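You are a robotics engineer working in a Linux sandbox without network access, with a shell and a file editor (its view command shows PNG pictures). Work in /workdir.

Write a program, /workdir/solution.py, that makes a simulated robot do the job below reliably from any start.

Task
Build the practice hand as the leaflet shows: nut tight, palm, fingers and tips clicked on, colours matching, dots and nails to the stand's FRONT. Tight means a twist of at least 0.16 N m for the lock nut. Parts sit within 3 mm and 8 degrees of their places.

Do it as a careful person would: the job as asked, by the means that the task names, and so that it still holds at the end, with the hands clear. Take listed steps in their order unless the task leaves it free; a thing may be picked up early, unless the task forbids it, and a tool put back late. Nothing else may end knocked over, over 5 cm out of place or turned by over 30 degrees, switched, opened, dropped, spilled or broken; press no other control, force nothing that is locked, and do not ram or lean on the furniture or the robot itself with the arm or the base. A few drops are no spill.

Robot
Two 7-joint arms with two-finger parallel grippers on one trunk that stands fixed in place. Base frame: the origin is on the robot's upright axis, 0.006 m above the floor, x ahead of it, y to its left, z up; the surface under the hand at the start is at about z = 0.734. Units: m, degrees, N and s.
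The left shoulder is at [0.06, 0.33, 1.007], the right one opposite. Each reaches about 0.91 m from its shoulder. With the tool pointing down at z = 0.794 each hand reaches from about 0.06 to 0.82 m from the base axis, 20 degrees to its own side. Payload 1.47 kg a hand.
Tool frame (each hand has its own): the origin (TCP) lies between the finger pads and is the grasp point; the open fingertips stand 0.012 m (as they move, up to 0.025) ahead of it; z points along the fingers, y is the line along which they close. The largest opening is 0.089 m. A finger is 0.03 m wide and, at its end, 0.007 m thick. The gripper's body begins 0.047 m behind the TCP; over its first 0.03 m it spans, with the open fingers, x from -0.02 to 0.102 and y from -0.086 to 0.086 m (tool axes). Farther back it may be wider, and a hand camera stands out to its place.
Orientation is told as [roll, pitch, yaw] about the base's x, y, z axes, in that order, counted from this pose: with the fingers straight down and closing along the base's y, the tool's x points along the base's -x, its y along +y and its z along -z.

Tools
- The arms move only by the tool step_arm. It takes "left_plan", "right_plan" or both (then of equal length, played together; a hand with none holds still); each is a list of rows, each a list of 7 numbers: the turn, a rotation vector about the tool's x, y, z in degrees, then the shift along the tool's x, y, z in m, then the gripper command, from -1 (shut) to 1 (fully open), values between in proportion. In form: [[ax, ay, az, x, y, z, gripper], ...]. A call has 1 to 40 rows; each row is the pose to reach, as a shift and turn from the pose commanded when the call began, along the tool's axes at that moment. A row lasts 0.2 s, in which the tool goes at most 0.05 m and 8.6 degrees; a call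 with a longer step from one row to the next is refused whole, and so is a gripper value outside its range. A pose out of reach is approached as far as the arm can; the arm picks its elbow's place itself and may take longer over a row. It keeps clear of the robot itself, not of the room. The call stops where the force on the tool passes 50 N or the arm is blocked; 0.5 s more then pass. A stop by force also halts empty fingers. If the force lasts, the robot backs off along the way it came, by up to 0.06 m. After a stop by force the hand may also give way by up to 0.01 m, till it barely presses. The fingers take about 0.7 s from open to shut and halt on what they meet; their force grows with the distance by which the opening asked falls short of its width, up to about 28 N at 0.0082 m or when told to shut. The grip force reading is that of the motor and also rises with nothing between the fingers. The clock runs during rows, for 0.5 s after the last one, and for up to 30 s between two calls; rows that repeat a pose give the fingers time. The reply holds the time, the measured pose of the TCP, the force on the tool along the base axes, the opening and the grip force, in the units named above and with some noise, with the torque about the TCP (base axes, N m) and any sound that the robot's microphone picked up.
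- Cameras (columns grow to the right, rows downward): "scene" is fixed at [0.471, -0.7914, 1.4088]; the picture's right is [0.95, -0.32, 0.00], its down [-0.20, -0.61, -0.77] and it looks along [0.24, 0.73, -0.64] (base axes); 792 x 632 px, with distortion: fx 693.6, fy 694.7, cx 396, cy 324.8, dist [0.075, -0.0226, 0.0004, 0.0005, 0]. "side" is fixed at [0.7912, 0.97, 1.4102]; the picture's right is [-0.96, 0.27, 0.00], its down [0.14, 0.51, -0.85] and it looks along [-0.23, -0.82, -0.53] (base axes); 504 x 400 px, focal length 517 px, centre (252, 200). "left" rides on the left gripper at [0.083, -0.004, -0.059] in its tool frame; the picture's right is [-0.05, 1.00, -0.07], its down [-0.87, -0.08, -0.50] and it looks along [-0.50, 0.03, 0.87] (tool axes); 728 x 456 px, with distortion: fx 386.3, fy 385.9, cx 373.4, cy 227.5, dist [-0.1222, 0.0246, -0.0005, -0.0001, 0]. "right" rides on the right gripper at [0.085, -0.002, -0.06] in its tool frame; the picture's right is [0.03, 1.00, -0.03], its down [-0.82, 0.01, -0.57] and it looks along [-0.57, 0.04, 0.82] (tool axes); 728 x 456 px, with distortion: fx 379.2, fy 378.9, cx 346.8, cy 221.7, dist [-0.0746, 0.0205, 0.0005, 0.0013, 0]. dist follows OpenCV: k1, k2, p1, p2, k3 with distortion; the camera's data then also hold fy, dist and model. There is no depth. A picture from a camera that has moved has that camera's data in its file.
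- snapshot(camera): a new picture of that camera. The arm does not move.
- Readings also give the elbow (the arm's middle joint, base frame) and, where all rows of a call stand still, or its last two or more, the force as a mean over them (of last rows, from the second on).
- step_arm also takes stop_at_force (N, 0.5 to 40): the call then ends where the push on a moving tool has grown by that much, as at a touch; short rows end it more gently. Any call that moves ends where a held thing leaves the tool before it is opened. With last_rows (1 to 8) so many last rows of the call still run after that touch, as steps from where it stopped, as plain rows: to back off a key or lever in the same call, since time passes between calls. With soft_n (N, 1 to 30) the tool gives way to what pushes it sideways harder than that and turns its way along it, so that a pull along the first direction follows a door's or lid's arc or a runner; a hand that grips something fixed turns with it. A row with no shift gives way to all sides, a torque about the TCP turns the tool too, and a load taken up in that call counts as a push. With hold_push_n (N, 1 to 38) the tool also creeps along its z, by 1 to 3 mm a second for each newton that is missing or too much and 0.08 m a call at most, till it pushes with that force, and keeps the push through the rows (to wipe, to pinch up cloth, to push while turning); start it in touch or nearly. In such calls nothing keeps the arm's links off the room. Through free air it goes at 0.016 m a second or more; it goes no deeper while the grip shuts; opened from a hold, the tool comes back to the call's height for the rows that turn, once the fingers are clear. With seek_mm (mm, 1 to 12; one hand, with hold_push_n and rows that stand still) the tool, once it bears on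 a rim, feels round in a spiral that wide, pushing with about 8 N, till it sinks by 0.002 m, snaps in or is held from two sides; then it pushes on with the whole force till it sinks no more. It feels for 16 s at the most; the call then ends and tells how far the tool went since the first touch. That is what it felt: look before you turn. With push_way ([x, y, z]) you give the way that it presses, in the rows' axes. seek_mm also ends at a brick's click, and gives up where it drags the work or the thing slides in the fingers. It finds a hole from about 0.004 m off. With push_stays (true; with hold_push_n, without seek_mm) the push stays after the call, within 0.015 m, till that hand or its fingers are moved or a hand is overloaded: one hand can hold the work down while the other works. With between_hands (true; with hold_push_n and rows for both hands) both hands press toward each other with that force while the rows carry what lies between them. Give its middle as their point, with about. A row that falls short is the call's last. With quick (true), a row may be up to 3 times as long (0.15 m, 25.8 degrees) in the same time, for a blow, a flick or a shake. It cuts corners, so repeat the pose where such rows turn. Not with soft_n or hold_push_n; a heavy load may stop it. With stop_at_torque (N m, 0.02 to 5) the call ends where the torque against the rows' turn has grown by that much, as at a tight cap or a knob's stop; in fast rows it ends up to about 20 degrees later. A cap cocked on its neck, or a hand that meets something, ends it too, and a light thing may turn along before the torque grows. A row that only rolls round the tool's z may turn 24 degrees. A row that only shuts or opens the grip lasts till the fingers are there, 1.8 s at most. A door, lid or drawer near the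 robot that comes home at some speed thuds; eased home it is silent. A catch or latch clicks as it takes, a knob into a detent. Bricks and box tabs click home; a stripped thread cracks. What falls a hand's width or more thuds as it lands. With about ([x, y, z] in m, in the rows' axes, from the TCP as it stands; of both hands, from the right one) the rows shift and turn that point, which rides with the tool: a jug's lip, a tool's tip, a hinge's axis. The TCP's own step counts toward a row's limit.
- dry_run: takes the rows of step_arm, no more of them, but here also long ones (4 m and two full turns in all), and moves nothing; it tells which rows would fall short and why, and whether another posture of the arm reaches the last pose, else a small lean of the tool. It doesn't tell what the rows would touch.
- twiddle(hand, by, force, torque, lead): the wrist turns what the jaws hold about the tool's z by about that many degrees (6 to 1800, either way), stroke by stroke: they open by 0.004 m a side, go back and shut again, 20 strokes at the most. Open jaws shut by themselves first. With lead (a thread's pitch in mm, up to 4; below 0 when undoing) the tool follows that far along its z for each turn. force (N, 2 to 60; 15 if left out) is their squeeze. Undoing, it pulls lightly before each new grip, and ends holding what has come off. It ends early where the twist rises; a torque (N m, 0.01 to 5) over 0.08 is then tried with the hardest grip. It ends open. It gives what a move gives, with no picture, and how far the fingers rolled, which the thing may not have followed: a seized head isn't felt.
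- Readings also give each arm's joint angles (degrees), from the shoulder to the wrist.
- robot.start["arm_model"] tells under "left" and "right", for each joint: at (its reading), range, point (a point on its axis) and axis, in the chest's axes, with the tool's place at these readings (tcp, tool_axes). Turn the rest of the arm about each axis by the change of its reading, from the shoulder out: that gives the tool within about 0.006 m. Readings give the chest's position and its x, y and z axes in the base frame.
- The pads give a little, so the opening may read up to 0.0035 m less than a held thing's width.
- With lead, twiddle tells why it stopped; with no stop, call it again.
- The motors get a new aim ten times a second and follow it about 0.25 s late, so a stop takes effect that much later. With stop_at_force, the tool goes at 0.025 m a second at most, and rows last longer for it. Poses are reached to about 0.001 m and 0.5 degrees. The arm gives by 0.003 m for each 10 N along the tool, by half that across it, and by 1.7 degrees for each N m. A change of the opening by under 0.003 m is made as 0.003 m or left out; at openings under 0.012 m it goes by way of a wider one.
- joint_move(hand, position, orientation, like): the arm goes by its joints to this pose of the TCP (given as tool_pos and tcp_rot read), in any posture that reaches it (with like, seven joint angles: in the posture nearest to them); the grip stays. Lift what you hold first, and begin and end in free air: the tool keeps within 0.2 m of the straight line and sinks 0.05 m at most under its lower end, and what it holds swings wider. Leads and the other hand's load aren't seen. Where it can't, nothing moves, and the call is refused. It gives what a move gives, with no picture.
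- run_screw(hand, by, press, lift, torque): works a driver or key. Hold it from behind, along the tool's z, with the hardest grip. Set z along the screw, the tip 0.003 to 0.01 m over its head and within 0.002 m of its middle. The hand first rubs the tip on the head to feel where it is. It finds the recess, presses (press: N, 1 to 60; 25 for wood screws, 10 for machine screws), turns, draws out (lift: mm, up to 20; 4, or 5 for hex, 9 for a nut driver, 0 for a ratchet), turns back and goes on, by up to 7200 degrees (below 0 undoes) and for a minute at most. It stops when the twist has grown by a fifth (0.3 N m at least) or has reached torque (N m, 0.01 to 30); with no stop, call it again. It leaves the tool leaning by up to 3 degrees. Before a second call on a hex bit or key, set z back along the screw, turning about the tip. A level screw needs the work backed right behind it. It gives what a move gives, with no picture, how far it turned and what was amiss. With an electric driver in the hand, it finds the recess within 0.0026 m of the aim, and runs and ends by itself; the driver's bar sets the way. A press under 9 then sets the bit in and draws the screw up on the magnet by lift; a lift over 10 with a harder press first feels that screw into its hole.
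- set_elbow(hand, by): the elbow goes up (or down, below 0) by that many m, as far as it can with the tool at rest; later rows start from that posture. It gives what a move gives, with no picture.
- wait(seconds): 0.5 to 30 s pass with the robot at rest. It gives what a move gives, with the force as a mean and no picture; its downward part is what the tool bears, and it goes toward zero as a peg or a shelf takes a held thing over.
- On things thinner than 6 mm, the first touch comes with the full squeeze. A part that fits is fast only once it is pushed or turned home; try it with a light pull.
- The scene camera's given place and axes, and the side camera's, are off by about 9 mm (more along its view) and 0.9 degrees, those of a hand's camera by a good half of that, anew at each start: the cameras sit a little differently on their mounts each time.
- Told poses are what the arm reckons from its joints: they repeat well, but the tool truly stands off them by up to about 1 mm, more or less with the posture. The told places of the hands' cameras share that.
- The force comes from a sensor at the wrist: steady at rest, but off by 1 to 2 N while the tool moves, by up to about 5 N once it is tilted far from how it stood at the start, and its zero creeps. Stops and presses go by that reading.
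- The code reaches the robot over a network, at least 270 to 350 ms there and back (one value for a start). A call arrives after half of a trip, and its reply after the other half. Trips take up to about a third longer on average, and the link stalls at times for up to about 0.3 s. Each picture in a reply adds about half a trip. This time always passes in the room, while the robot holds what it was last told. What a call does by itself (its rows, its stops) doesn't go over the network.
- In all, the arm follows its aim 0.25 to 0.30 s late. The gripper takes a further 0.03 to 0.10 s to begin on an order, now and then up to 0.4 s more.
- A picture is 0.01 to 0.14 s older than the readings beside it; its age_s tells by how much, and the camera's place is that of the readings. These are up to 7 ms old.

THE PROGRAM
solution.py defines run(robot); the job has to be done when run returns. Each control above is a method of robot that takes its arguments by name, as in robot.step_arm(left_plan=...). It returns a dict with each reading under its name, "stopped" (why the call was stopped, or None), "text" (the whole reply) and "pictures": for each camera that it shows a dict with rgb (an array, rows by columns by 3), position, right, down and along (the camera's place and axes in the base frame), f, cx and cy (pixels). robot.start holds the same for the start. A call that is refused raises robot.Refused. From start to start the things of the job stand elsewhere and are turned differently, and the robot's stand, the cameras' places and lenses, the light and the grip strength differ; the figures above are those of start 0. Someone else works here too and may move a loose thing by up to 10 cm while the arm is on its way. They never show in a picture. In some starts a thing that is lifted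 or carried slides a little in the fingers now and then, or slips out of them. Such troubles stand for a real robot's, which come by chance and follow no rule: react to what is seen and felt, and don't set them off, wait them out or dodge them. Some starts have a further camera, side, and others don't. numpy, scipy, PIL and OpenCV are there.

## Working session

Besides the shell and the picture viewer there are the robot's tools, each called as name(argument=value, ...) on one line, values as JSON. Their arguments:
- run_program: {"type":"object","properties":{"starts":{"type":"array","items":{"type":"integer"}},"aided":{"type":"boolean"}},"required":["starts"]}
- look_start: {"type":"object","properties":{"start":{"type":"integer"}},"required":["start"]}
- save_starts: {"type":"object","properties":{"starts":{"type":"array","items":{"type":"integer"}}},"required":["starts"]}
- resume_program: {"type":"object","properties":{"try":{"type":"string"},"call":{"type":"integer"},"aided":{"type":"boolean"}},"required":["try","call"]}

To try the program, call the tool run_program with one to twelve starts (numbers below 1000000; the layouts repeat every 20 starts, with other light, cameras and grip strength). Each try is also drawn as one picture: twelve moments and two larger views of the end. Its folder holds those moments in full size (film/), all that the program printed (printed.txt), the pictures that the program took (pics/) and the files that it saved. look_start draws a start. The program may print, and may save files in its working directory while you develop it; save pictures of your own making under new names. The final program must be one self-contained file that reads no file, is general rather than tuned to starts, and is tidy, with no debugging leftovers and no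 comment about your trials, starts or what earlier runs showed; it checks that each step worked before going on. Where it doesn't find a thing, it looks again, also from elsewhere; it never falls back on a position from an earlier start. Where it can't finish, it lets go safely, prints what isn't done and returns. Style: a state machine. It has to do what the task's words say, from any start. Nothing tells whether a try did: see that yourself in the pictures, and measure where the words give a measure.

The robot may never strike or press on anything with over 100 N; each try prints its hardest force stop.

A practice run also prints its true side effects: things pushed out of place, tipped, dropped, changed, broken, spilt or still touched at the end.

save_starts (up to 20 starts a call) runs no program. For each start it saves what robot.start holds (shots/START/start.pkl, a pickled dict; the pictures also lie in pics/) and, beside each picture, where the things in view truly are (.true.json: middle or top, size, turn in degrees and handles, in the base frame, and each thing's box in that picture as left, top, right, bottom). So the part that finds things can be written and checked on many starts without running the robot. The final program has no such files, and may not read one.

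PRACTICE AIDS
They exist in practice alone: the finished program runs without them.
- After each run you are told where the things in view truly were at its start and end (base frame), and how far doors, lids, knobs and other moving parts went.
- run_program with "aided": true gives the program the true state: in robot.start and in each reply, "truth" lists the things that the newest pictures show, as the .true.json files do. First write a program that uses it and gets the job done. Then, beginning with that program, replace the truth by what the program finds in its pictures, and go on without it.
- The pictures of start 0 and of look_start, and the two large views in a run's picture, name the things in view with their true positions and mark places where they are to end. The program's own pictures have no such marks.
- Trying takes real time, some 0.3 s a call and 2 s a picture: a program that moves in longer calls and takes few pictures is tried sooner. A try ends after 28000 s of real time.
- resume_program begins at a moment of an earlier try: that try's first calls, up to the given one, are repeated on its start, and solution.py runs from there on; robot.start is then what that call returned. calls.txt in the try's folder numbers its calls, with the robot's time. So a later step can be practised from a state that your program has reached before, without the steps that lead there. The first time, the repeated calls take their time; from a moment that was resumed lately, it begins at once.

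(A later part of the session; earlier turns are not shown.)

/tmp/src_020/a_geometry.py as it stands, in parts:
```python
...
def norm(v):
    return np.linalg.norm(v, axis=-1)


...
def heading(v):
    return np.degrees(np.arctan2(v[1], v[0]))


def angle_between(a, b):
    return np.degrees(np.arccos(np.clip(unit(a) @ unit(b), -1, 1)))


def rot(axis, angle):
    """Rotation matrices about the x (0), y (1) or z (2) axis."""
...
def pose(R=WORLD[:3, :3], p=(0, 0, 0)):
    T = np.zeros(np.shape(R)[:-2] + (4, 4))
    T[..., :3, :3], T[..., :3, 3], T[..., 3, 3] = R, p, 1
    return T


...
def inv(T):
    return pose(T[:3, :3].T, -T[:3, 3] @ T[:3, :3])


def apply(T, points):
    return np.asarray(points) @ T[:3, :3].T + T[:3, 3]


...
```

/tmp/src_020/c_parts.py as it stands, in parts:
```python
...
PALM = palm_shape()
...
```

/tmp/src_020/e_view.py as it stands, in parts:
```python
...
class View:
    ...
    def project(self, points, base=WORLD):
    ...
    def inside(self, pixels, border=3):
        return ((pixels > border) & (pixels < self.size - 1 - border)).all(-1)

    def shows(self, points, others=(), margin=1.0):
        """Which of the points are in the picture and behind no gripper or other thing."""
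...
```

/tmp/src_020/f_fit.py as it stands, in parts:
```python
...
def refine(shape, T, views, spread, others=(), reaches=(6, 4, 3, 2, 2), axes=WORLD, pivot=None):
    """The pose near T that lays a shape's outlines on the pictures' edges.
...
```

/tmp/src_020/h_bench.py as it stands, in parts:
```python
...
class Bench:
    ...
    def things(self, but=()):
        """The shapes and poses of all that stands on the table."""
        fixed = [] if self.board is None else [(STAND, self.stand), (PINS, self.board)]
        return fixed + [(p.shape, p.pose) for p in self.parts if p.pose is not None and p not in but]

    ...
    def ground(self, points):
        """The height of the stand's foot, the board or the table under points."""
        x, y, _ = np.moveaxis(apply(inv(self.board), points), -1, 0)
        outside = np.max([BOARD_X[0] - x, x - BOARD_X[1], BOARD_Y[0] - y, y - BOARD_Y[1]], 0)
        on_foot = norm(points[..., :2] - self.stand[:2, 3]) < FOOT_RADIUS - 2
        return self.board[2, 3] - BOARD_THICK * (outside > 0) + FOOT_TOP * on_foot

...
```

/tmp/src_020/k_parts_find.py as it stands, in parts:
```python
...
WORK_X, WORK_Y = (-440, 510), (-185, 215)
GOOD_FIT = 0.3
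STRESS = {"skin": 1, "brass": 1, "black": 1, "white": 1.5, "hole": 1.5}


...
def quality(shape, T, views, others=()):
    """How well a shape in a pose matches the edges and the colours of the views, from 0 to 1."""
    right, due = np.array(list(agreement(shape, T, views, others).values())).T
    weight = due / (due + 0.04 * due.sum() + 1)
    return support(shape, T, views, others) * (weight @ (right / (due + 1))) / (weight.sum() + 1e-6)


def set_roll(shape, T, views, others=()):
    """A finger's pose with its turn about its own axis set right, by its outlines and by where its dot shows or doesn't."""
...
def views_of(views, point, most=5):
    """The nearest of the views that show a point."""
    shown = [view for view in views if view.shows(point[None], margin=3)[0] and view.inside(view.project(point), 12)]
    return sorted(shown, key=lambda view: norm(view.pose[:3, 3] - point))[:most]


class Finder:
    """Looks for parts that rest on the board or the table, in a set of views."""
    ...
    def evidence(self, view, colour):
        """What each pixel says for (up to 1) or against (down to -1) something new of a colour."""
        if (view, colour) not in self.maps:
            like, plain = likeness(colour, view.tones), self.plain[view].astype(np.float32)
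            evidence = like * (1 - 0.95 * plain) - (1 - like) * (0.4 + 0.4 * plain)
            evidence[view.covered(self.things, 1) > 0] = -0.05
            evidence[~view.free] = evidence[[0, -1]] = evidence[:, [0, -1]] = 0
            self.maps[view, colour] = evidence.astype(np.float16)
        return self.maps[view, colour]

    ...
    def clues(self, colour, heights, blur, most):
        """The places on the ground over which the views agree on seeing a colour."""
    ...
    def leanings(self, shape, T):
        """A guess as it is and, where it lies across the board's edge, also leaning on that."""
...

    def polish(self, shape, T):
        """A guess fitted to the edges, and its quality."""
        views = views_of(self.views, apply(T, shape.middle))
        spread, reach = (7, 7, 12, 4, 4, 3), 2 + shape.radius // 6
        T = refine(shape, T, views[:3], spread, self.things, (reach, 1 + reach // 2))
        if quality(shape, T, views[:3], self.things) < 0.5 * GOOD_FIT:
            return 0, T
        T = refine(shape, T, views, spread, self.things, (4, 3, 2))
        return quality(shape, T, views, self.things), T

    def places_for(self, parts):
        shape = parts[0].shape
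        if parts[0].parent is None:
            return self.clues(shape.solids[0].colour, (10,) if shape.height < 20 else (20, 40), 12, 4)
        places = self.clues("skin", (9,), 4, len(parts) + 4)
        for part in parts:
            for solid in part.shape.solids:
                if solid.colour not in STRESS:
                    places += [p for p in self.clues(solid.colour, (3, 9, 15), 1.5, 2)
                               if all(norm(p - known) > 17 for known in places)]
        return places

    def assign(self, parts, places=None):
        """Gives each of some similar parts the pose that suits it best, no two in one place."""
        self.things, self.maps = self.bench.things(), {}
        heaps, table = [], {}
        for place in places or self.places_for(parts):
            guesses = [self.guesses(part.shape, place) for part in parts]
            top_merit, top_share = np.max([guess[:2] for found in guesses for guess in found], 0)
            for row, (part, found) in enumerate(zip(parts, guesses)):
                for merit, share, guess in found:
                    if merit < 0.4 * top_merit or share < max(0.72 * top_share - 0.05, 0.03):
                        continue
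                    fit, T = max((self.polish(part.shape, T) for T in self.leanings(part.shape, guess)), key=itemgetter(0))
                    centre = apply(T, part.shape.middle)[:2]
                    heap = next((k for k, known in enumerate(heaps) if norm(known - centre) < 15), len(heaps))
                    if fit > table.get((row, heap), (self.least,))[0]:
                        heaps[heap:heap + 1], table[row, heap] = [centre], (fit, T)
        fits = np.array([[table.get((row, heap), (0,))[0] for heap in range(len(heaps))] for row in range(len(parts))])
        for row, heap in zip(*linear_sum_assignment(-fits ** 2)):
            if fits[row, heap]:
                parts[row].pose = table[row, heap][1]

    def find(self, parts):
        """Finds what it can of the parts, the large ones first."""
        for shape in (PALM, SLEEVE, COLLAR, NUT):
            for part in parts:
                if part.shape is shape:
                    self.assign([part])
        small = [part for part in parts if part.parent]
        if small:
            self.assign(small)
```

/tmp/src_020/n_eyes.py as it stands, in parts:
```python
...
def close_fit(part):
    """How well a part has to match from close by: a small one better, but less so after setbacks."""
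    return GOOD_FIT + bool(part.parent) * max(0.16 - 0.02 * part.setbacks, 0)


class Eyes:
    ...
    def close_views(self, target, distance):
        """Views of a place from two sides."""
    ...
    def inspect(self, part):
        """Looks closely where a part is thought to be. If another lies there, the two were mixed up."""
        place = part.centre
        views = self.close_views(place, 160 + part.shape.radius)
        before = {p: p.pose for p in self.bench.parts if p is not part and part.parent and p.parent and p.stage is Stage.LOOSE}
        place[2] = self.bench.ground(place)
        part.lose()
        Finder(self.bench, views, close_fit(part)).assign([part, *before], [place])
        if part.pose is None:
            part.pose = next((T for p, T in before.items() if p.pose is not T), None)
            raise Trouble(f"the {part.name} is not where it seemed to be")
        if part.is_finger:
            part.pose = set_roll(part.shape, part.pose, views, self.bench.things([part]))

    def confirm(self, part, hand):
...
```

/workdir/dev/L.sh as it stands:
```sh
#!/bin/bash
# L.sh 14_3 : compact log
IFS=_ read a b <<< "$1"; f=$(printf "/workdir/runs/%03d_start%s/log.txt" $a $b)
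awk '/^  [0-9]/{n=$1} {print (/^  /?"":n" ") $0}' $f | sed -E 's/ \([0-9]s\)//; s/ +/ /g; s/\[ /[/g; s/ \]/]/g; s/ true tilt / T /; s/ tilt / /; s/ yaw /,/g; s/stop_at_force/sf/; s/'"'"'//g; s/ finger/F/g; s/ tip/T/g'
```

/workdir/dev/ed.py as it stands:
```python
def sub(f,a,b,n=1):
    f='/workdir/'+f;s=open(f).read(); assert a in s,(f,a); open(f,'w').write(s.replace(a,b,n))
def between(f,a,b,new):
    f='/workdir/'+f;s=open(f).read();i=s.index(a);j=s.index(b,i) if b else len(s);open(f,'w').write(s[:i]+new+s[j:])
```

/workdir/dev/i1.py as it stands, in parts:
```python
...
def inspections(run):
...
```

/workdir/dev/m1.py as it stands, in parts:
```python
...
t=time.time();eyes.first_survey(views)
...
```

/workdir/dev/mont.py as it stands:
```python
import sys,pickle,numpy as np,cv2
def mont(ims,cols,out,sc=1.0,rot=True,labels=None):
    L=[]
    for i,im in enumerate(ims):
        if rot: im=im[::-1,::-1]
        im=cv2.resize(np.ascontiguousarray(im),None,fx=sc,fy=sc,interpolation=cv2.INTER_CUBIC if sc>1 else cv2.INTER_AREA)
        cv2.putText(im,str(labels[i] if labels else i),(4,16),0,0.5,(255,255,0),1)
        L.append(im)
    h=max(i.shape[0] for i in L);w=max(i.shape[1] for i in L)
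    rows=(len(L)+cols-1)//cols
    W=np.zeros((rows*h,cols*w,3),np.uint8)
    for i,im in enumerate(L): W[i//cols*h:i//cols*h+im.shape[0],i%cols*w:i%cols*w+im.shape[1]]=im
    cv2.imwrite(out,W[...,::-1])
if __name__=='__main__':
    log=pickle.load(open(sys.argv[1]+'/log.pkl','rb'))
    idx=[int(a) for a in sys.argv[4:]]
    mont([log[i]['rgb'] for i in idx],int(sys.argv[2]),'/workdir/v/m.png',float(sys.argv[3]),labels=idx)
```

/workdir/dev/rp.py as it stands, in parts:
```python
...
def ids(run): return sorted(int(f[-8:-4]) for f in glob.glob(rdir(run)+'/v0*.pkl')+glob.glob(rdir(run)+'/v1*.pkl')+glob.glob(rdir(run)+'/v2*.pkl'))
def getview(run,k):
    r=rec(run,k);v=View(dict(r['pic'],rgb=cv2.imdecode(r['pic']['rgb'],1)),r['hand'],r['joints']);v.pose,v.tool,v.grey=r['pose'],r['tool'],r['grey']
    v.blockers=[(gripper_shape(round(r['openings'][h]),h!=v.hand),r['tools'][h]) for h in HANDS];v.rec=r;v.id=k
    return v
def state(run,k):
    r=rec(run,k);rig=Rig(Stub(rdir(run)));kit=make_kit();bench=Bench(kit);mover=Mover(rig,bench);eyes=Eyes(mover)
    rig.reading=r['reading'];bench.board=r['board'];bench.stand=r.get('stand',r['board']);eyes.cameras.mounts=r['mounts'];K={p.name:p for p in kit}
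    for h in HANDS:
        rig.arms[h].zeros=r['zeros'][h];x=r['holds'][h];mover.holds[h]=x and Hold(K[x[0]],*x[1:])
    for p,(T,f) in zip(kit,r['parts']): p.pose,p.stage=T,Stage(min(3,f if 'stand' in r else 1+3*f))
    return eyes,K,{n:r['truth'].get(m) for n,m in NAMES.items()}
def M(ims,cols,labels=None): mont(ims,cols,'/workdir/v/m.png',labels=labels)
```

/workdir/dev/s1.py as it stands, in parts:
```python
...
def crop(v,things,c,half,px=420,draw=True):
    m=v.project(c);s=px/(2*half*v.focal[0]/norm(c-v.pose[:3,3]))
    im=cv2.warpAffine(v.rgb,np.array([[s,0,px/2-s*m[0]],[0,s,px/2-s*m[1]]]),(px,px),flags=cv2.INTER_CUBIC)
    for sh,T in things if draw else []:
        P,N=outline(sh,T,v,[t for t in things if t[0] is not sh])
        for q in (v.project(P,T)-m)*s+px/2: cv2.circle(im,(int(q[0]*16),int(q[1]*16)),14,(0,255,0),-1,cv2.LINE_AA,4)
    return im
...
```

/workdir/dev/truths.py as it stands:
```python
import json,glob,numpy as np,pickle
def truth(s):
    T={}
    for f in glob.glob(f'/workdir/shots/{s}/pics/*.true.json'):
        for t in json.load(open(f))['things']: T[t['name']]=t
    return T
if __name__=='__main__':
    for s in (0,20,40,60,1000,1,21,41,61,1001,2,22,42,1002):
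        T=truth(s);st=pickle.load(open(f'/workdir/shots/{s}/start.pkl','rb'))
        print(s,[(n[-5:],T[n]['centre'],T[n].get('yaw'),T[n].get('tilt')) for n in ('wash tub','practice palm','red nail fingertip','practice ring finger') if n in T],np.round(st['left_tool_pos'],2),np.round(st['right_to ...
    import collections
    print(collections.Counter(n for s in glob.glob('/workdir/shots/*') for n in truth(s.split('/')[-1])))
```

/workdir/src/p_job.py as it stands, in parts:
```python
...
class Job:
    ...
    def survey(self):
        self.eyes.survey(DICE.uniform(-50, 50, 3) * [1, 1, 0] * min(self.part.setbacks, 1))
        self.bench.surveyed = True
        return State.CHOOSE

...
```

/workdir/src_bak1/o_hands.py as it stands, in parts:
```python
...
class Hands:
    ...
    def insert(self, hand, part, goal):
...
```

```bash
cd /workdir; cat dev/s1.py dev/s2.py; cat dev/data.py | head -60; nproc
```

```text
from rp import *
def crop(v,things,c,half,px=420,draw=True):
    m=v.project(c);s=px/(2*half*v.focal[0]/norm(c-v.pose[:3,3]))
    im=cv2.warpAffine(v.rgb,np.array([[s,0,px/2-s*m[0]],[0,s,px/2-s*m[1]]]),(px,px),flags=cv2.INTER_CUBIC)
    for sh,T in things if draw else []:
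        P,N=outline(sh,T,v,[t for t in things if t[0] is not sh])
        for q in (v.project(P,T)-m)*s+px/2: cv2.circle(im,(int(q[0]*16),int(q[1]*16)),14,(0,255,0),-1,cv2.LINE_AA,4)
    return im
if __name__=='__main__':
  ims=[]
  for a in sys.argv[1:]:
    run,k=a.split(':');k=int(k);eyes,K,TR=state(run,k);v=getview(run,k);held=eyes.held()
    ims.append(crop(v,held+eyes.bench.things(),held[0][1][:3,3]+5*Z,35,400))
  M(ims,min(4,len(ims)),sys.argv[1:])
from s1 import *
ims=[];name=sys.argv[1]
for a in sys.argv[2:]:
    run,k=a.split(':');k=[i for i in ids(run) if i<=int(k)][-1];eyes,K,TR=state(run,k);v=getview(run,k);p=K[name];print(run,k,TR[name])
    ims.append(crop(v,[],apply(eyes.bench.seat(p),8*Z),32,380,False))
M(ims,min(4,len(ims)),sys.argv[2:])
import sys,pickle,time,glob,os
for f in sorted(glob.glob('/workdir/src/*.py')): exec(compile(open(f).read(),f,'exec'))
from mont import mont
from truths import truth
np.set_printoptions(precision=2,suppress=True,linewidth=170)
class Replay:
    class Refused(Exception): pass
    def __init__(s,n): s.start=pickle.load(open(f'/workdir/shots/{n}/start.pkl','rb'))
    def snapshot(s,camera): return {'pictures':{camera:s.p}}
RUNS=sorted(glob.glob('/workdir/runs/00[67]_*'),key=lambda r:int(r.split('start')[1]))
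def load(run):
    n=int(run.split('start')[1]);r=Replay(n);rig=Rig(r);cams=Cameras(rig);views=[];T=truth(n)
    for p in pickle.load(open(run+'/log.pkl','rb'))[1:]:
        r.p=p;rig.reading=p['read'];views.append(cams.snap(p['cam']))
        for t in p['truth'] or []: T[t['name']]=t
    return n,cams,views,T
def ready(run):
    n,cams,views,T=load(run);cams.mounts,z,_=pickle.load(open(f'/workdir/dev/cal{n}.pkl','rb'))
    for h in HANDS: cams.rig.arms[h].zeros=z[h]
    for v in views: cams.place(v)
    return n,cams,views,T
SH={'wrist collar':COLLAR,'wrist sleeve':SLEEVE,'lock nut':NUT,'practice palm':PALM}
for d in DIGITS:
    SH['practice thumb' if d.name=='thumb' else f'practice {d.name} finger']=finger_shape(d.colour,d.half_width,d.length)
    SH[f'{d.colour} nail fingertip']=tip_shape(d.colour,.92*d.half_width)
def tpose(t):
    R=rot(2,t['yaw'])@rot(0,t['tilt']);return pose(R,np.array(t['centre'])*1e3-R@SH[t['name']].middle)
def show(sh,T,v,px=200,others=(),pad=10):
    P,N=outline(sh,T,v,others);u=v.project(sh.corners,T);m=(u.min(0)+u.max(0))/2;s=px/((u.max(0)-u.min(0)).max()+pad)
    im=cv2.warpAffine(v.rgb,np.array([[s,0,px/2-s*m[0]],[0,s,px/2-s*m[1]]]),(px,px),flags=cv2.INTER_CUBIC)
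    for q in (v.project(P,T)-m)*s+px/2: cv2.circle(im,(int(q[0]*16),int(q[1]*16)),10,(0,255,0),-1,cv2.LINE_AA,4)
    return im
NAMES={'collar':'wrist collar','sleeve':'wrist sleeve','nut':'lock nut','palm':'practice palm'}
for d in DIGITS:
    NAMES[d.name+' finger']='practice thumb' if d.name=='thumb' else f'practice {d.name} finger';NAMES[d.name+' tip']=f'{d.colour} nail fingertip'
def balanced(run):
    n,cams,views,T=ready(run);B=pickle.load(open(f'/workdir/dev/cal{n}.pkl','rb'))[2]
    for h in HANDS:
        vs=[v for v in views if v.hand==h];g=balance(vs,B)
        for v in vs: v.grey=g
    return n,cams,views,T,B
2
```

```bash
cd /workdir/dev; ./L.sh 16_2 | grep -E "snap|inspect|confirm|sight|plan|aim" | sed -n 12,30p; timeout 100 python - <<'EOF'
from i1 import *
print(inspections('16_2'))
EOF
```

```text
 72 snap right
 78 snap left
 83 snap left
83 inspect palm [747.8 53. 798.2] 0.2,95.1 | err [-2.2 27. 0.2] T 0,-85.0
83 plan palm: left merit 1.04 th20 ph0 w35.6 cost 4.6 to [674.6 193.4 839.8] seats=True 
 89 snap left
89 confirm palm q0.59 [747.4 53.3 798.2] 0.1,95.0 | err [-2.6 27.3 0.2] T 0,-85.0
 94 snap left
94 sight_held q0.62 [747.1 53.6 838.2] 0.2,95.5 | err [-1.9 27.6 -0.8] T 0,-85.0 inhand [-18.6 -0.8 66.5]
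 101 snap left
101 sight_held q0.61 [676.1 180.4 921.2] 0.3,-85.2 | err [2.1 -27.6 -0.8] T 0,95.0 inhand [-18.9 -0.4 68.3]
 109 snap left
 110 snap right
110 sight_held q0.37 [675.6 180.1 914.5] 0.3,-84.7 | err [2.6 -27.9 0.5] T 0,96.0 inhand [-19. -0.8 67.3]
110 aim 2 [675.2 188.2 910.] move [0.4 -0.3 -23.2] turn [0.1 -0.3 0.1]
 112 snap left
 113 snap right
113 sight_held q0.35 [675.6 179.5 910.] 0.3,-84.7 | err [2.6 -27.5 -0.] T 0,96.0 inhand [-18.7 -0.9 67.5]
113 aim 2 [675.1 188. 909.8] move [0.5 0.1 -19.1] turn [-0.1 -0.3 0.]
[('palm', [78, 83]), ('thumb finger', [137, 142]), ('thumb finger', [182, 188]), ('thumb finger', [222, 228]), ('thumb finger', [247, 253]), ('thumb finger', [274, 280])]
```

```bash
cd /workdir/dev; (timeout 550 python i1.py 16_2 16_3 16_5 16_6 16_7 > /tmp/i_old_a.txt 2>&1 &) ; timeout 550 python i1.py 16_8 16_13 16_16 15_3 15_8 > /tmp/i_old_b.txt 2>&1; sleep 20; ls ../runs | tr '\n' ' ' | sed 's/_start/_/g'; wc -l /tmp/i_old_*; cat /tmp/i_old_*.txt | awk '/none/ || /Error/ {print; next} {for(i=1;i<=NF;i++) if($i ~ /^e-?[0-9]+$/){e=substr($i,2)+0; if(e>6||e<-6) print}}'
```

```text
002_0 003_0 004_0 006_20 006_21 006_26 007_10 007_11 007_12 007_14 007_17 007_2 007_3 007_4 007_5 007_7 007_8 007_9 008_0 008_2 008_7 009_2 009_3 009_7 010_2 010_3 010_7 011_2 012_2 013_2 014_14 014_3 014_4 014_5 015_0 015_1 015_10 015_11 015_12 015_2 015_6 015_7 015_8 015_9 016_13 016_16 016_2 016_3 016_5 016_6 016_7 016_8 017_16 018_16 019_16 020_16 021_16   39 /tmp/i_old_a.txt
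  39 /tmp/i_old_b.txt
  78 total
16_2 [78, 83] palm t0 e-180 q0.48 [0. 0.] 1.1s before 0
16_5 [420, 426] ring finger none
16_5 [432, 438] ring finger none
16_5 [445, 453] ring finger none
16_6 [280, 286] thumb tip none
16_8 [350, 356] ring finger t0 e-8 q0.82 [0. 0.] 1.5s before 137
16_13 [415, 421] ring finger none
16_16 [412, 417] ring finger none
16_16 [423, 428] ring finger none
16_16 [434, 439] ring finger none
16_16 [445, 450] ring finger none
FileNotFoundError: [Errno 2] No such file or directory: '/workdir/runs/015_start3/log.txt'
```

```bash
cd /workdir; cat > /tmp/ed2.py <<'EOF'
import sys; sys.path.insert(0,'/workdir/dev')
from ed import *
f='src/k_parts_find.py'
between(f,'    def polish(self, shape, T):','    def places_for(','''    def polish(self, shape, T):
        """A guess fitted to the edges, and its quality; that is less if it doesn't then rest on the ground."""
        views = views_of(self.views, apply(T, shape.middle))
        spread, reach = (7, 7, 12, 4, 4, 3), 2 + shape.radius // 6
        if shape is PALM:
            T = refine(shape, T, views[:3], (0, 0, 12, 6, 6, 0), self.things, (2 * reach, 1.5 * reach, reach))
        T = refine(shape, T, views[:3], spread, self.things, (reach, 1 + reach // 2))
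        if quality(shape, T, views[:3], self.things) < 0.5 * GOOD_FIT:
            return 0, T
        fits = [refine(shape, T @ pose(rot(2, roll)), views, spread, self.things, (4, 3, 2)) for roll in (0, 180)[:1 + (shape is PALM)]]
        fit, T = max(((quality(shape, T, views, self.things), T) for T in fits), key=itemgetter(0))
        points = apply(T, shape.cloud)
        return fit / (1 + ((points[:, 2] - self.bench.ground(points)).min() / 7) ** 2), T

''')
between(f,'    def assign(self, parts, places=None):','    def find(self, parts):','''    def candidates(self, parts, place, hint):
        """The fitted poses that some parts may have at a place, each with the part's number and the quality.

        A hint is the pose that the first part is thought to have.
        """
        guesses = [self.guesses(part.shape, place) for part in parts]
        top_merit, top_share = np.max([guess[:2] for found in guesses for guess in found], 0)
        for row, (part, found) in enumerate(zip(parts, guesses)):
            starts = [T for merit, share, guess in found if merit >= 0.4 * top_merit and share >= max(0.72 * top_share - 0.05, 0.03)
                      for T in self.leanings(part.shape, guess)]
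            if hint is not None and part.is_tip == parts[0].is_tip:
                starts.append(hint)
            yield from ((row, *self.polish(part.shape, T)) for T in starts)

    def assign(self, parts, places=None, hint=None):
        """Gives each of some similar parts the pose that suits it best, no two in one place."""
        self.things, self.maps = self.bench.things(), {}
        heaps, table = [], {}
        for place in places or self.places_for(parts):
            for row, fit, T in self.candidates(parts, place, hint):
                centre = apply(T, parts[row].shape.middle)[:2]
                heap = next((k for k, known in enumerate(heaps) if norm(known - centre) < 15), len(heaps))
                if fit > table.get((row, heap), (self.least,))[0]:
                    heaps[heap:heap + 1], table[row, heap] = [centre], (fit, T)
        fits = np.array([[table.get((row, heap), (0,))[0] for heap in range(len(heaps))] for row in range(len(parts))])
        for (row, heap), (fit, T) in table.items():
            if hint is not None and parts[row].is_finger and fit > 0.7 * fits.max():
                table[row, heap] = self.polish(parts[row].shape, set_roll(parts[row].shape, T, self.views, self.things))
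                fits[row, heap] = table[row, heap][0]
        for row, heap in zip(*linear_sum_assignment(-fits ** 2)):
            if fits[row, heap]:
                parts[row].pose = table[row, heap][1]

''')
f='src/n_eyes.py'
sub(f,'''    return GOOD_FIT + bool(part.parent) * max(0.16 - 0.02 * part.setbacks, 0)''','''    return GOOD_FIT + part.shape.keyed * max(0.12 - 0.02 * part.setbacks, 0)''')
sub(f,'a small one better','a keyed one better')
sub(f,'''        place = part.centre
        views = self.close_views(place, 160 + part.shape.radius)''','''        place, hint = part.centre, part.pose
        views = self.close_views(place, 160 + part.shape.radius)''')
sub(f,'.assign([part, *before], [place])','.assign([part, *before], [place], hint)')
sub(f,'''        if part.is_finger:
            part.pose = set_roll(part.shape, part.pose, views, self.bench.things([part]))
''','')
EOF
python /tmp/ed2.py; cd dev; cat > I.sh <<'EOF'
#!/bin/bash
cd /workdir/dev
timeout 560 python i1.py 16_2 16_3 16_5 16_6 16_7 > /tmp/i_a.txt 2>&1 &
timeout 560 python i1.py 16_8 16_13 16_16 > /tmp/i_b.txt 2>&1; wait
cat /tmp/i_a.txt /tmp/i_b.txt | awk '/none/ || /Error/ {print; next} {for(i=1;i<=NF;i++) if($i ~ /^e-?[0-9]+$/){e=substr($i,2)+0; if(e>6||e<-6) print}}'
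cat /tmp/i_a.txt /tmp/i_b.txt | grep -oE " [0-9.]+s " | awk '{s+=$1;n++} END {print s/n, n}'
EOF
chmod +x I.sh; ./I.sh; cat /tmp/i_old_*.txt | grep -oE " [0-9.]+s " | awk '{s+=$1;n++} END {print s/n, n}'
```

```text
16_5 [432, 438] ring finger none
16_6 [280, 286] thumb tip none
16_13 [415, 421] ring finger none
16_16 [423, 428] ring finger none
16_16 [445, 450] ring finger none
1.38615 65
1.19836 61
```

```bash
cd /workdir/dev; for a in "16_5 420 426" "16_5 432 438" "16_16 412 417" "16_16 423 428"; do set -- $a; timeout 100 python i2.py $1 "ring finger" $2 $3 | grep -E "^ p|^true" | tail -4; echo; done; timeout 100 python i2.py 16_6 "thumb tip" 280 286 | grep -vE "^ g"; ./L.sh 16_6 | grep -vE "^ |bear" | tail -12
```

```text
 p little finger [618. 264. 773.] 17 0 -> 0.24 [617. 263. 772.] 15 2
 p ring finger [618. 264. 780.] 20 0 -> 0.76 [618. 264. 780.] 22 0
 p index finger [618. 264. 781.] 59 1 -> 0.6 [618. 264. 781.] 57 1
true [0.618, 0.264, 0.78] 22.0 0 before [618.04 263.94 780.5 ] 17.319075966669008 0.16744119178675035

 p little finger [687. 464. 772.] 128 1 -> 0.31 [687. 465. 773.] 144 8
 p ring finger [687. 464. 778.] 66 0 -> 0.61 [687. 464. 778.] 46 0
 p index finger [687. 464. 779.] -135 0 -> 0.88 [687. 464. 779.] -135 0
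true [0.618, 0.264, 0.78] 22.0 0 before [687.08 463.81 779.95] 128.15480599158408 1.0856622673783063

 p little finger [763. 429. 766.] -151 0 -> 0.18 [761. 428. 765.] -163 4
 p ring finger [760. 428. 773.] 40 0 -> 0.78 [760. 428. 773.] 42 0
 p index finger [760. 428. 774.] 47 0 -> 0.62 [760. 428. 774.] 42 0
true [0.76, 0.426, 0.773] 40.0 0 before [763.14 428.56 773.05] -150.51785810060454 0.4725354763281672

 p little finger [762. 471. 765.] -180 0 -> 0.18 [761. 470. 764.] -179 4
 p ring finger [760. 469. 771.] 138 0 -> 0.57 [760. 469. 771.] 141 0
 p index finger [760. 469. 772.] 0 0 -> 0.84 [760. 469. 772.] 0 0
true [0.76, 0.426, 0.773] 40.0 0 before [762.21 470.62 772.99] -179.9036705648054 0.25437510797553986

 p thumb tip [ 694. -342.  743.] 94 94 -> 0.4 [ 694. -343.  742.] 90 93
 p thumb tip [ 687. -342.  743.] -109 94 -> 0.27 [ 689. -341.  743.] -99 90
 p thumb tip [ 697. -346.  739.] 110 107 -> 0.17 [ 696. -346.  739.] 109 105
 p index tip [ 697. -346.  739.] 110 107 -> 0 [ 696. -345.  740.] 117 108
 p middle tip [ 697. -346.  739.] 110 107 -> 0 [ 696. -345.  740.] 116 106
 p ring tip [ 697. -346.  739.] 110 107 -> 0 [ 696. -345.  740.] 114 103
 p little tip [ 697. -346.  739.] 110 107 -> 0 [ 696. -346.  740.] 112 103
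true [0.694, -0.344, 0.742] 95.0 99 before [ 696.97 -345.74  739.04] 110.01575853521453 106.93281586305733
q true 0.12384818142430325 0.35643415940799505 {'skin': [2298.0, 3935.0], 'red': [68.0, 289.0], 'hole': [19.0, 247.0]}
392 aim 2 [714.8 93.6 969.2] move [-0.2 -0.1 -19.] turn [-0.1 0.3 -1.6]
395 track s[0.81, 0.81, 0.81] [724. 83.7] -88.0 true [724. 83.] -89.0
395 sight_held q0.38 [723.7 95.6 967.3] 0.2,-87.8 | err [-0.3 1.6 -0.7] T 0,-87.0 inhand [-15.2 -0. 44.3]
395 aim 2 [714.9 94.4 969.] move [-0.1 0.5 -15.3] turn [0.1 -0.1 -0.2]
398 slide_on ringF k0 True off [-0.3 -0.4 1.4]
401 release ringF clicks 1 off [-0.3 -0.6 0.5]
405 track s[0.82, 0.82, 0.82] [724.1 83.6] -88.1 true [724. 83.] -89.0
405 on_seat ringF q0.64 [0.1 -1.3 -0.] [-1.6 -0.1 0.5] SEAT [723.7 95.1 952.8] 0.0,-88.1 | err [0.7 0.1 -0.2] T 0,-87.0
476 survey (14s) board [724. 83.6 741.6] -88.5 missing [ringT]
544 survey (14s) board [724. 83.6 741.6] -88.5 missing [ringT]
612 survey (14s) board [724. 83.6 741.6] -88.5 missing [ringT]
680 survey (14s) board [724. 83.6 741.6] -88.5 missing [ringT]
```

View /workdir/v/m.png

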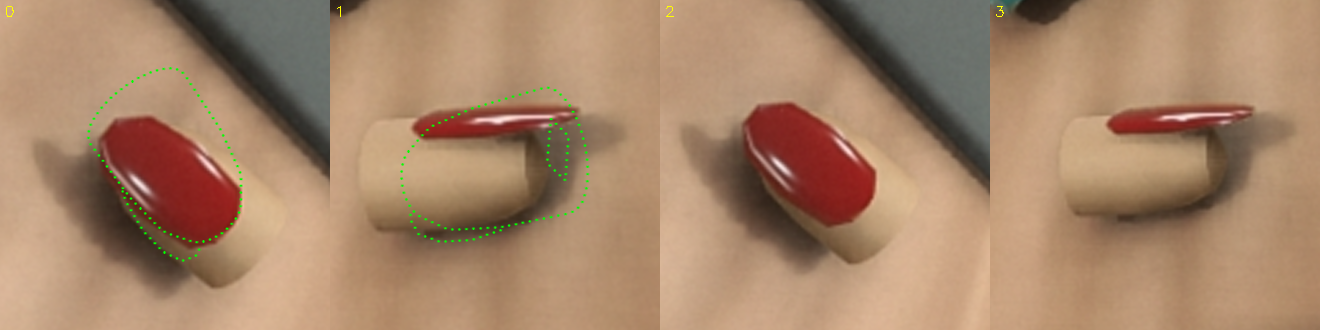

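```bash
cd /workdir/dev; cat m1.py; cat > s3.py <<'EOF'
from s1 import *
import re
def survey_ids(run,upto):
    return [k for k in ids(run) if k<=upto][-12:]
if __name__=='__main__':
    run,name,upto=sys.argv[1],sys.argv[2],int(sys.argv[3]);ks=survey_ids(run,upto)
    eyes,K,TR=state(run,ks[-1]);views=[getview(run,k) for k in ks];t=TR[name];c=np.array(t['centre'])*1e3;print(t,apply(inv(eyes.bench.board),c))
    vs=[v for v in views if v.inside(v.project(c),0)]
    print([(v.id,v.project(c).round(),bool(v.shows(c[None],margin=3)[0]),round(norm(v.pose[:3,3]-c))) for v in vs])
    M([crop(v,[],c,40,260,False) for v in vs],5,[str(v.id) for v in vs])
    def po(self,shape,T,f=Finder.polish):
        r=f(self,shape,T);nm=[p.name for p in self.bench.parts if p.shape is shape][0]
        if norm(apply(T,shape.middle)-c)<40: print(' p',nm,apply(T,shape.middle).round(),round(heading(T[:3,0])),round(angle_between(T[:3,2],Z)),'->',round(r[0],2),apply(r[1],shape.middle).round(),round(heading(r[1][:3,0])),round(angle_between(r[1][:3,2],Z)))
        return r
    def pl(self,parts,f=Finder.places_for):
        r=f(self,parts);print('places',len(r),[p.round() for p in r if norm(p-c)<50]);return r
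    Finder.polish,Finder.places_for=po,pl
    eyes.sweep=lambda o:views;eyes.bench.surveyed=True;eyes.survey(0)
    print([p.name for p in K.values() if p.pose is None])
EOF
timeout 200 python s3.py 16_6 "ring tip" 476
```

```text
from rp import *
import resource
run=sys.argv[1]
rig=Rig(Stub(rdir(run)));bench=Bench(make_kit());eyes=Eyes(Mover(rig,bench))
print('base',resource.getrusage(0).ru_maxrss//1024)
views=[getview(run,k) for k in ids(run)[:12]]
for v in views: v.grey=eyes.cameras.greys[v.hand]; v.rec=None
print('views',resource.getrusage(0).ru_maxrss//1024)
t=time.time();eyes.first_survey(views)
print('survey',resource.getrusage(0).ru_maxrss//1024,time.time()-t,[p.name for p in bench.parts if p.pose is None])
{'name': 'teal nail fingertip', 'centre': [0.582, -0.286, 0.741], 'size': [0.016, 0.016, 0.033], 'yaw': 176.0, 'tilt': 101, 'foot_top_z': [0.727, 0.755]} [ 365.65 -151.89   -0.57]
[(416, array([689., 243.]), True, 622), (421, array([615.,  84.]), True, 818), (449, array([678., 363.]), True, 415), (459, array([362., 362.]), False, 324), (466, array([485., 275.]), True, 351), (470, array([480.,  39.]), True, 402)]
places 4 []
places 1 []
places 4 []
places 15 []
['ring tip']
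```

View /workdir/v/m.png

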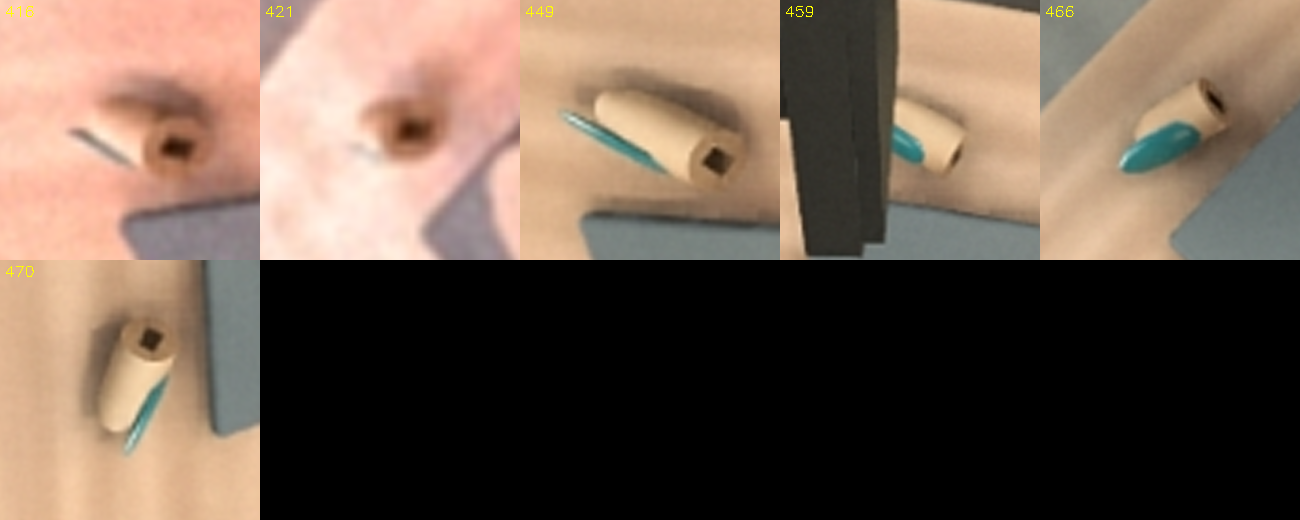

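```bash
cd /workdir/dev; sed -n 1,45p ../src/e_view.py; cat > s4.py <<'EOF'
from s3 import *
run,name,upto=sys.argv[1],sys.argv[2],int(sys.argv[3]);ks=survey_ids(run,upto)
eyes,K,TR=state(run,ks[-1]);views=[getview(run,k) for k in ks];t=TR[name];c=np.array(t['centre'])*1e3
for p in K.values():
    if p.parent and p.stage==1: p.pose=None
F=Finder(eyes.bench,views);F.things=eyes.bench.things();col=K[name].shape.solids[1].colour
print([apply(inv(eyes.bench.board),p).round()[:2].tolist() for p in F.clues(col,(3,9,15),1.5,10)])
ims=[]
for v in views:
    if v.id in map(int,sys.argv[4:]):
        e=F.evidence(v,col).astype(float);ims+=[cv2.resize(v.rgb,None,fx=.6,fy=.6),cv2.resize(np.uint8(np.clip(np.dstack([-e*100,e*255,(e==0)*150]),0,255)),None,fx=.6,fy=.6)]
M(ims,4)
EOF
timeout 200 python s4.py 16_6 "ring tip" 476 449 459 466 470
```

```text
# ---------------------------------------------------------------- pictures

# Each colour's ranges of hue, saturation and lightness, reckoned from the board's grey.
COLOURS = {"skin": ((-64, -24), (0.17, 0.5), (-0.4, 2)), "brass": ((-95, -60), (0.45, 3), (-0.9, 2)),
           "black": ((-180, 180), (-1, 0.08), (-4, -0.33)), "white": ((-180, 180), (-1, 0.14), (0.2, 2)),
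           "steel": ((-180, 180), (-1, 0.1), (-4, 2)), "hole": ((-180, 180), (-1, 3), (-4, -0.3)),
           "red": ((-22, 10), (0.55, 3), (-0.9, 0.6)), "pink": ((3, 26), (0.3, 0.75), (0.0, 2)),
           "purple": ((38, 70), (0.2, 3), (-1.2, 0.7)), "teal": ((155, 215), (0.12, 3), (-1.2, 0.7)),
           "yellow": ((-95, -66), (0.42, 3), (-0.5, 2))}


def within(value, low, high, soft):
    """1 inside a range, falling to 0 over soft beyond it."""
    return np.clip(1 + np.minimum(value - low, high - value) / soft, 0, 1)


class View:
    """One picture with its camera."""

    def __init__(self, picture, hand=None, joints=None):
        self.hand, self.joints, self.tool = hand, joints, None
        self.rgb = np.ascontiguousarray(picture["rgb"], np.uint8)
        self.smooth = cv2.GaussianBlur(self.rgb.astype(np.float32), (0, 0), 0.7)
        self.size = np.array(self.rgb.shape[1::-1])
        self.focal = np.array([picture["f"], picture.get("fy", picture["f"])])
        self.centre = np.array([picture["cx"], picture["cy"]]) - 0.5
        self.dist = np.array(picture.get("dist", np.zeros(5)), float)
        axes = np.c_[picture["right"], picture["down"], picture["along"]]
        self.told = pose(Rotation.from_matrix(axes).as_matrix(), np.array(picture["position"]) * 1e3)
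        self.pose = self.told
        self.grey = np.ones(3)
        self.blockers = []

    def project(self, points, base=WORLD):
        c = apply(inv(self.pose) @ base, points)
        depth = np.maximum(c[..., 2], 1.0)
        x, y = np.clip(c[..., 0] / depth, -2.5, 2.5), np.clip(c[..., 1] / depth, -2.5, 2.5)
        k1, k2, p1, p2, k3 = self.dist
        r = np.minimum(x * x + y * y, 2.5)
        gain = 1 + r * (k1 + r * (k2 + r * k3)) + 2 * (p1 * y + p2 * x)
        return np.stack([x * gain + p2 * r, y * gain + p1 * r], -1) * self.focal + self.centre

    def rays(self, pixels):
        """The directions of pixels, in the camera's axes."""
        flat = ((np.asarray(pixels, float) - self.centre) / self.focal).reshape(-1, 1, 2)
[[482.0, -7.0], [508.0, -73.0], [364.0, -147.0]]
```

View /workdir/v/m.png

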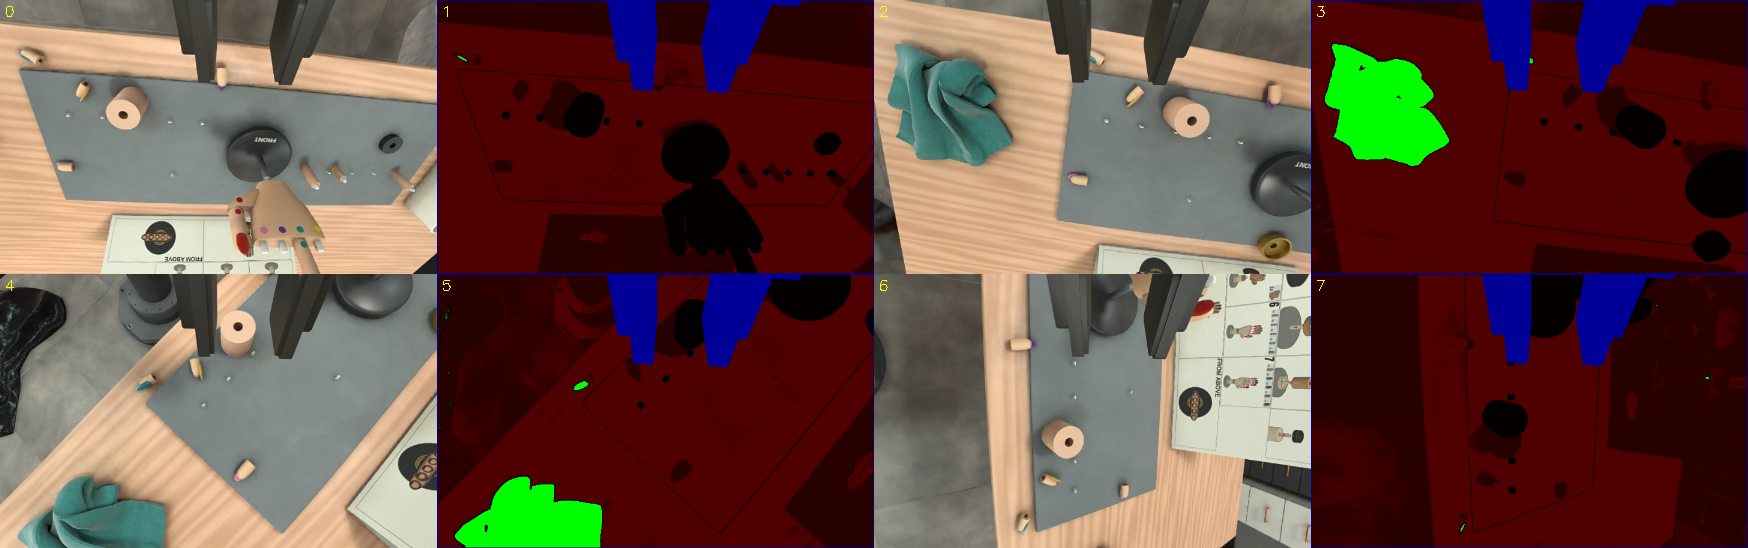

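```bash
cd /workdir; python - <<'EOF'
import sys; sys.path.insert(0,'/workdir/dev')
from ed import *
f='src/k_parts_find.py'
sub(f,'''            evidence = like * (1 - 0.95''','''            if colour not in STRESS:
                patches = ndimage.label(like > 0.2)[0]
                like *= np.bincount(patches.ravel())[patches] < LARGEST_NAIL
            evidence = like * (1 - 0.95''')
sub(f,'''GOOD_FIT = 0.3
''','''GOOD_FIT = 0.3
LARGEST_NAIL = 3500  # pixels
''')
sub(f,'(3, 9, 15), 1.5, 2)','(3, 9, 15), 1.5, 3)')
EOF
cd dev; timeout 200 python s3.py 16_6 "ring tip" 476 | tail -3; ./L.sh 16_7 | sed -n '/inspect/,$p' | grep -vE "joint|snap|wait" | cut -c1-210 | head -70
```

```text
 p ring tip [ 583. -288.  741.] 169 94 -> 0.5 [ 582. -286.  741.] 174 102
 p ring tip [ 580. -291.  741.] -34 94 -> 0.25 [ 579. -292.  740.] -16 83
[]
81 inspect palm [791.3 -146.6 769.6] 90.7,-131.1 | err [1.3 0.4 0.6] T 91,-131.0
81 plan palm: right merit -0.11 th-90 ph-110 w55.2 cost 5.3 to [803.1 -292.8 770.9] seats=False 
81 pick palm
 82 t154 step_ r [693.9 -136.9 885.8] F [-0.1 0. -1.] Tz0.00 w66.8 
87 confirm palm q0.85 [791.1 -146.8 769.4] 91.4,-131.1 | err [1.1 0.2 0.4] T 91,-131.0
 88 t164 step_ r [829.6 -180.5 799.4] F [-0.1 0.2 -0.1] Tz-0.02 w66.8 {sf: 5.0} {stopped: row 10: touch}
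 89 t165 step_ r [828.5 -180.8 799.8] F [-0.2 0.3 -0.2] Tz-0.03 w66.8 
 90 t167 step_ r [817.8 -190.3 829.3] F [-0.1 0.3 -0.3] Tz-0.02 w66.8 {sf: 5.0} 
90 !! pick [palm] n90: the jaws missed the palm
90 withdraw left
90 withdraw right
 91 t170 step_ r [817.3 -190.2 882.2] F [-0.5 0.3 -0.3] Tz-0.04 w66.8 {sf: 10} 
100 inspect palm [790.7 -143.7 769.7] 90.4,-131.9 | err [0.7 0.3 0.7] T 90,-132.0
100 plan palm: right merit -0.15 th-90 ph-110 w55.2 cost 5.4 to [803.1 -292.8 770.9] seats=False 
100 pick palm
 101 t184 step_ r [693.5 -137.2 884.8] F [-0.1 0. -1.] Tz0.00 w66.8 
106 confirm palm q0.84 [790.6 -143.9 769.7] 91.0,-132.0 | err [0.6 0.1 0.7] T 90,-132.0
 107 t194 step_ r [827.5 -178.4 798.3] F [-0.3 0.3 -0.4] Tz-0.03 w66.8 {sf: 5.0} {stopped: row 10: touch}
 108 t195 step_ r [827.9 -178.8 799.1] F [-0.2 0.4 -0.1] Tz-0.03 w66.8 
 109 t198 step_ r [818. -188.7 830.4] F [-0.3 0.3 0.2] Tz-0.04 w66.8 {sf: 5.0} 
109 !! pick [palm] n109: the jaws missed the palm
109 withdraw left
109 withdraw right
 110 t201 step_ r [817.9 -189.2 882.7] F [-0.4 0.3 -0.2] Tz-0.03 w66.8 {sf: 10} 
119 inspect palm [790.3 -141. 770.] 90.2,-133.2 | err [1.3 -0. 1.] T 90,-133.0
119 plan palm: right merit -0.07 th-90 ph-110 w55.2 cost 4.9 to [803.1 -292.8 770.9] seats=False 
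119 pick palm
 120 t215 step_ r [692.7 -134.7 885.] F [0.2 0.1 -1.] Tz-0.01 w66.8 
125 confirm palm q0.83 [790.1 -141.5 769.8] 90.7,-133.3 | err [1.1 -0.5 0.8] T 90,-133.0
 126 t225 step_ r [827.8 -175.3 795.9] F [0.3 -0.2 0.3] Tz0.00 w67.2 {sf: 5.0} 
 127 t226 step_ r [829. -174.4 792.3] F [-0.1 0.3 -0.3] Tz-0.02 w66.8 {sf: 5.0} 
 128 t228 step_ r [829.2 -174.9 793.4] F [-0.4 -0.2 2.1] Tz-0.02 w52.2 
 129 t230 step_ r [829.1 -175.5 818.] F [-0.3 0.2 -0.4] Tz-0.02 w0.0 {sf: 10} {stopped: row 6: the held thing left the tool}
 130 t232 step_ r [829. -175.5 817.9] F [-0.2 0.3 -0.3] Tz-0.03 w52.2 
130 !! pick [palm] n130: the palm slipped out of the jaws
130 withdraw left
130 withdraw right
 131 t235 step_ r [829.2 -176. 881.7] F [-0.3 0.2 -0.6] Tz-0.03 w52.2 {sf: 10} 
141 search palm [790.5 -129.7 770.9] 88.7,-139.7 | err [1.5 0.3 0.9] T 89,-140.0
151 inspect palm [790.5 -129.6 771.] 88.8,-139.6 | err [1.5 0.4 1.] T 89,-140.0
151 plan palm: right merit 0.01 th-80 ph-100 w55.5 cost 6.2 to [803.1 -292.8 770.9] seats=False 
151 pick palm
 152 t265 step_ r [693. -121.6 886.7] F [0.2 0.4 -0.7] Tz-0.04 w67.2 
157 confirm palm q0.82 [790.6 -129.5 770.8] 89.4,-139.6 | err [1.6 0.5 0.8] T 89,-140.0
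 158 t275 step_ r [828.7 -164.8 793.6] F [-0.2 -0.2 0.1] Tz0.01 w67.2 {sf: 5.0} 
 159 t277 step_ r [830.5 -163.8 790.6] F [0.1 -0.3 0.2] Tz0.01 w67.2 {sf: 5.0} 
 160 t279 step_ r [830.6 -164.2 790.7] F [-0.3 0. 2.1] Tz0.01 w54.2 
 161 t281 step_ r [830.4 -164.1 830.9] F [-0.3 0. -1.5] Tz0.00 w54.2 {sf: 10} 
162 sight_held q0.83 [789.7 -127.6 811.3] 89.3,-139.4 | err [-0.3 -1.6 0.3] T 88,-141.0 inhand [-6.6 -0.3 19.4]
162 set_down right
166 sight_held q0.88 [773.5 -248.4 811.3] 93.1,-160.0 | err [-0.5 -1.4 0.3] T 92,-162.0 inhand [-6.6 -0.2 19.5]
 167 t291 step_ r [798.5 -296.8 794.6] F [0.1 -0.1 -1.1] Tz0.01 w54.2 {sf: 5.0} 
 168 t294 step_ r [798.8 -296.8 791.5] F [0.3 -0.1 -0.1] Tz0.00 w54.2 {sf: 2.5} {stopped: row 10: touch}
168 release palm
 169 t296 step_ r [798.8 -296.8 791.4] F [0.4 -0.1 0.] Tz0.00 w61.6 
 170 t299 step_ r [783.3 -288.9 841.3] F [0. 0. -0.4] Tz0.00 w61.6 {sf: 10} 
 171 t301 step_ r [783.9 -288.7 870.8] F [0.4 0. -0.5] Tz0.00 w61.6 {sf: 10} 
180 inspect palm [774. -247.9 766.5] 95.9,-162.1 | err [1. 0.1 0.5] T 96,-162.0
180 plan palm: right merit 0.23 th90 ph80 w55.5 cost 0.4 to [802.4 -292.1 1772.3] seats=False left merit 1.17 th-70 ph0 w35.6 cost 0.0 to [723.2 47.9 844.1]
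180 pick palm
 181 t315 step_ r [677. -227.2 884.4] F [-0.1 0.4 -0.8] Tz-0.04 w67.5 
186 confirm palm q0.76 [773.6 -247.7 766.6] 96.2,-162.1 | err [0.6 0.3 0.6] T 96,-162.0
 187 t325 step_ r [795.5 -292.3 798.2] F [-0.2 0. -0.2] Tz0.00 w67.5 {sf: 5.0} {stopped: row 10: touch}
 188 t326 step_ r [795.9 -292.5 799.3] F [-0.1 0.1 -0.2] Tz0.00 w67.5 
 189 t328 step_ r [788.9 -290.8 826.1] F [0.2 0. 0.] Tz0.01 w67.5 {sf: 5.0} 
189 !! pick [palm] n189: the jaws missed the palm
189 withdraw left
189 withdraw right
 190 t331 step_ r [788.6 -290.5 883.2] F [0. -0.1 -0.1] Tz0.01 w67.5 {sf: 10} 
```

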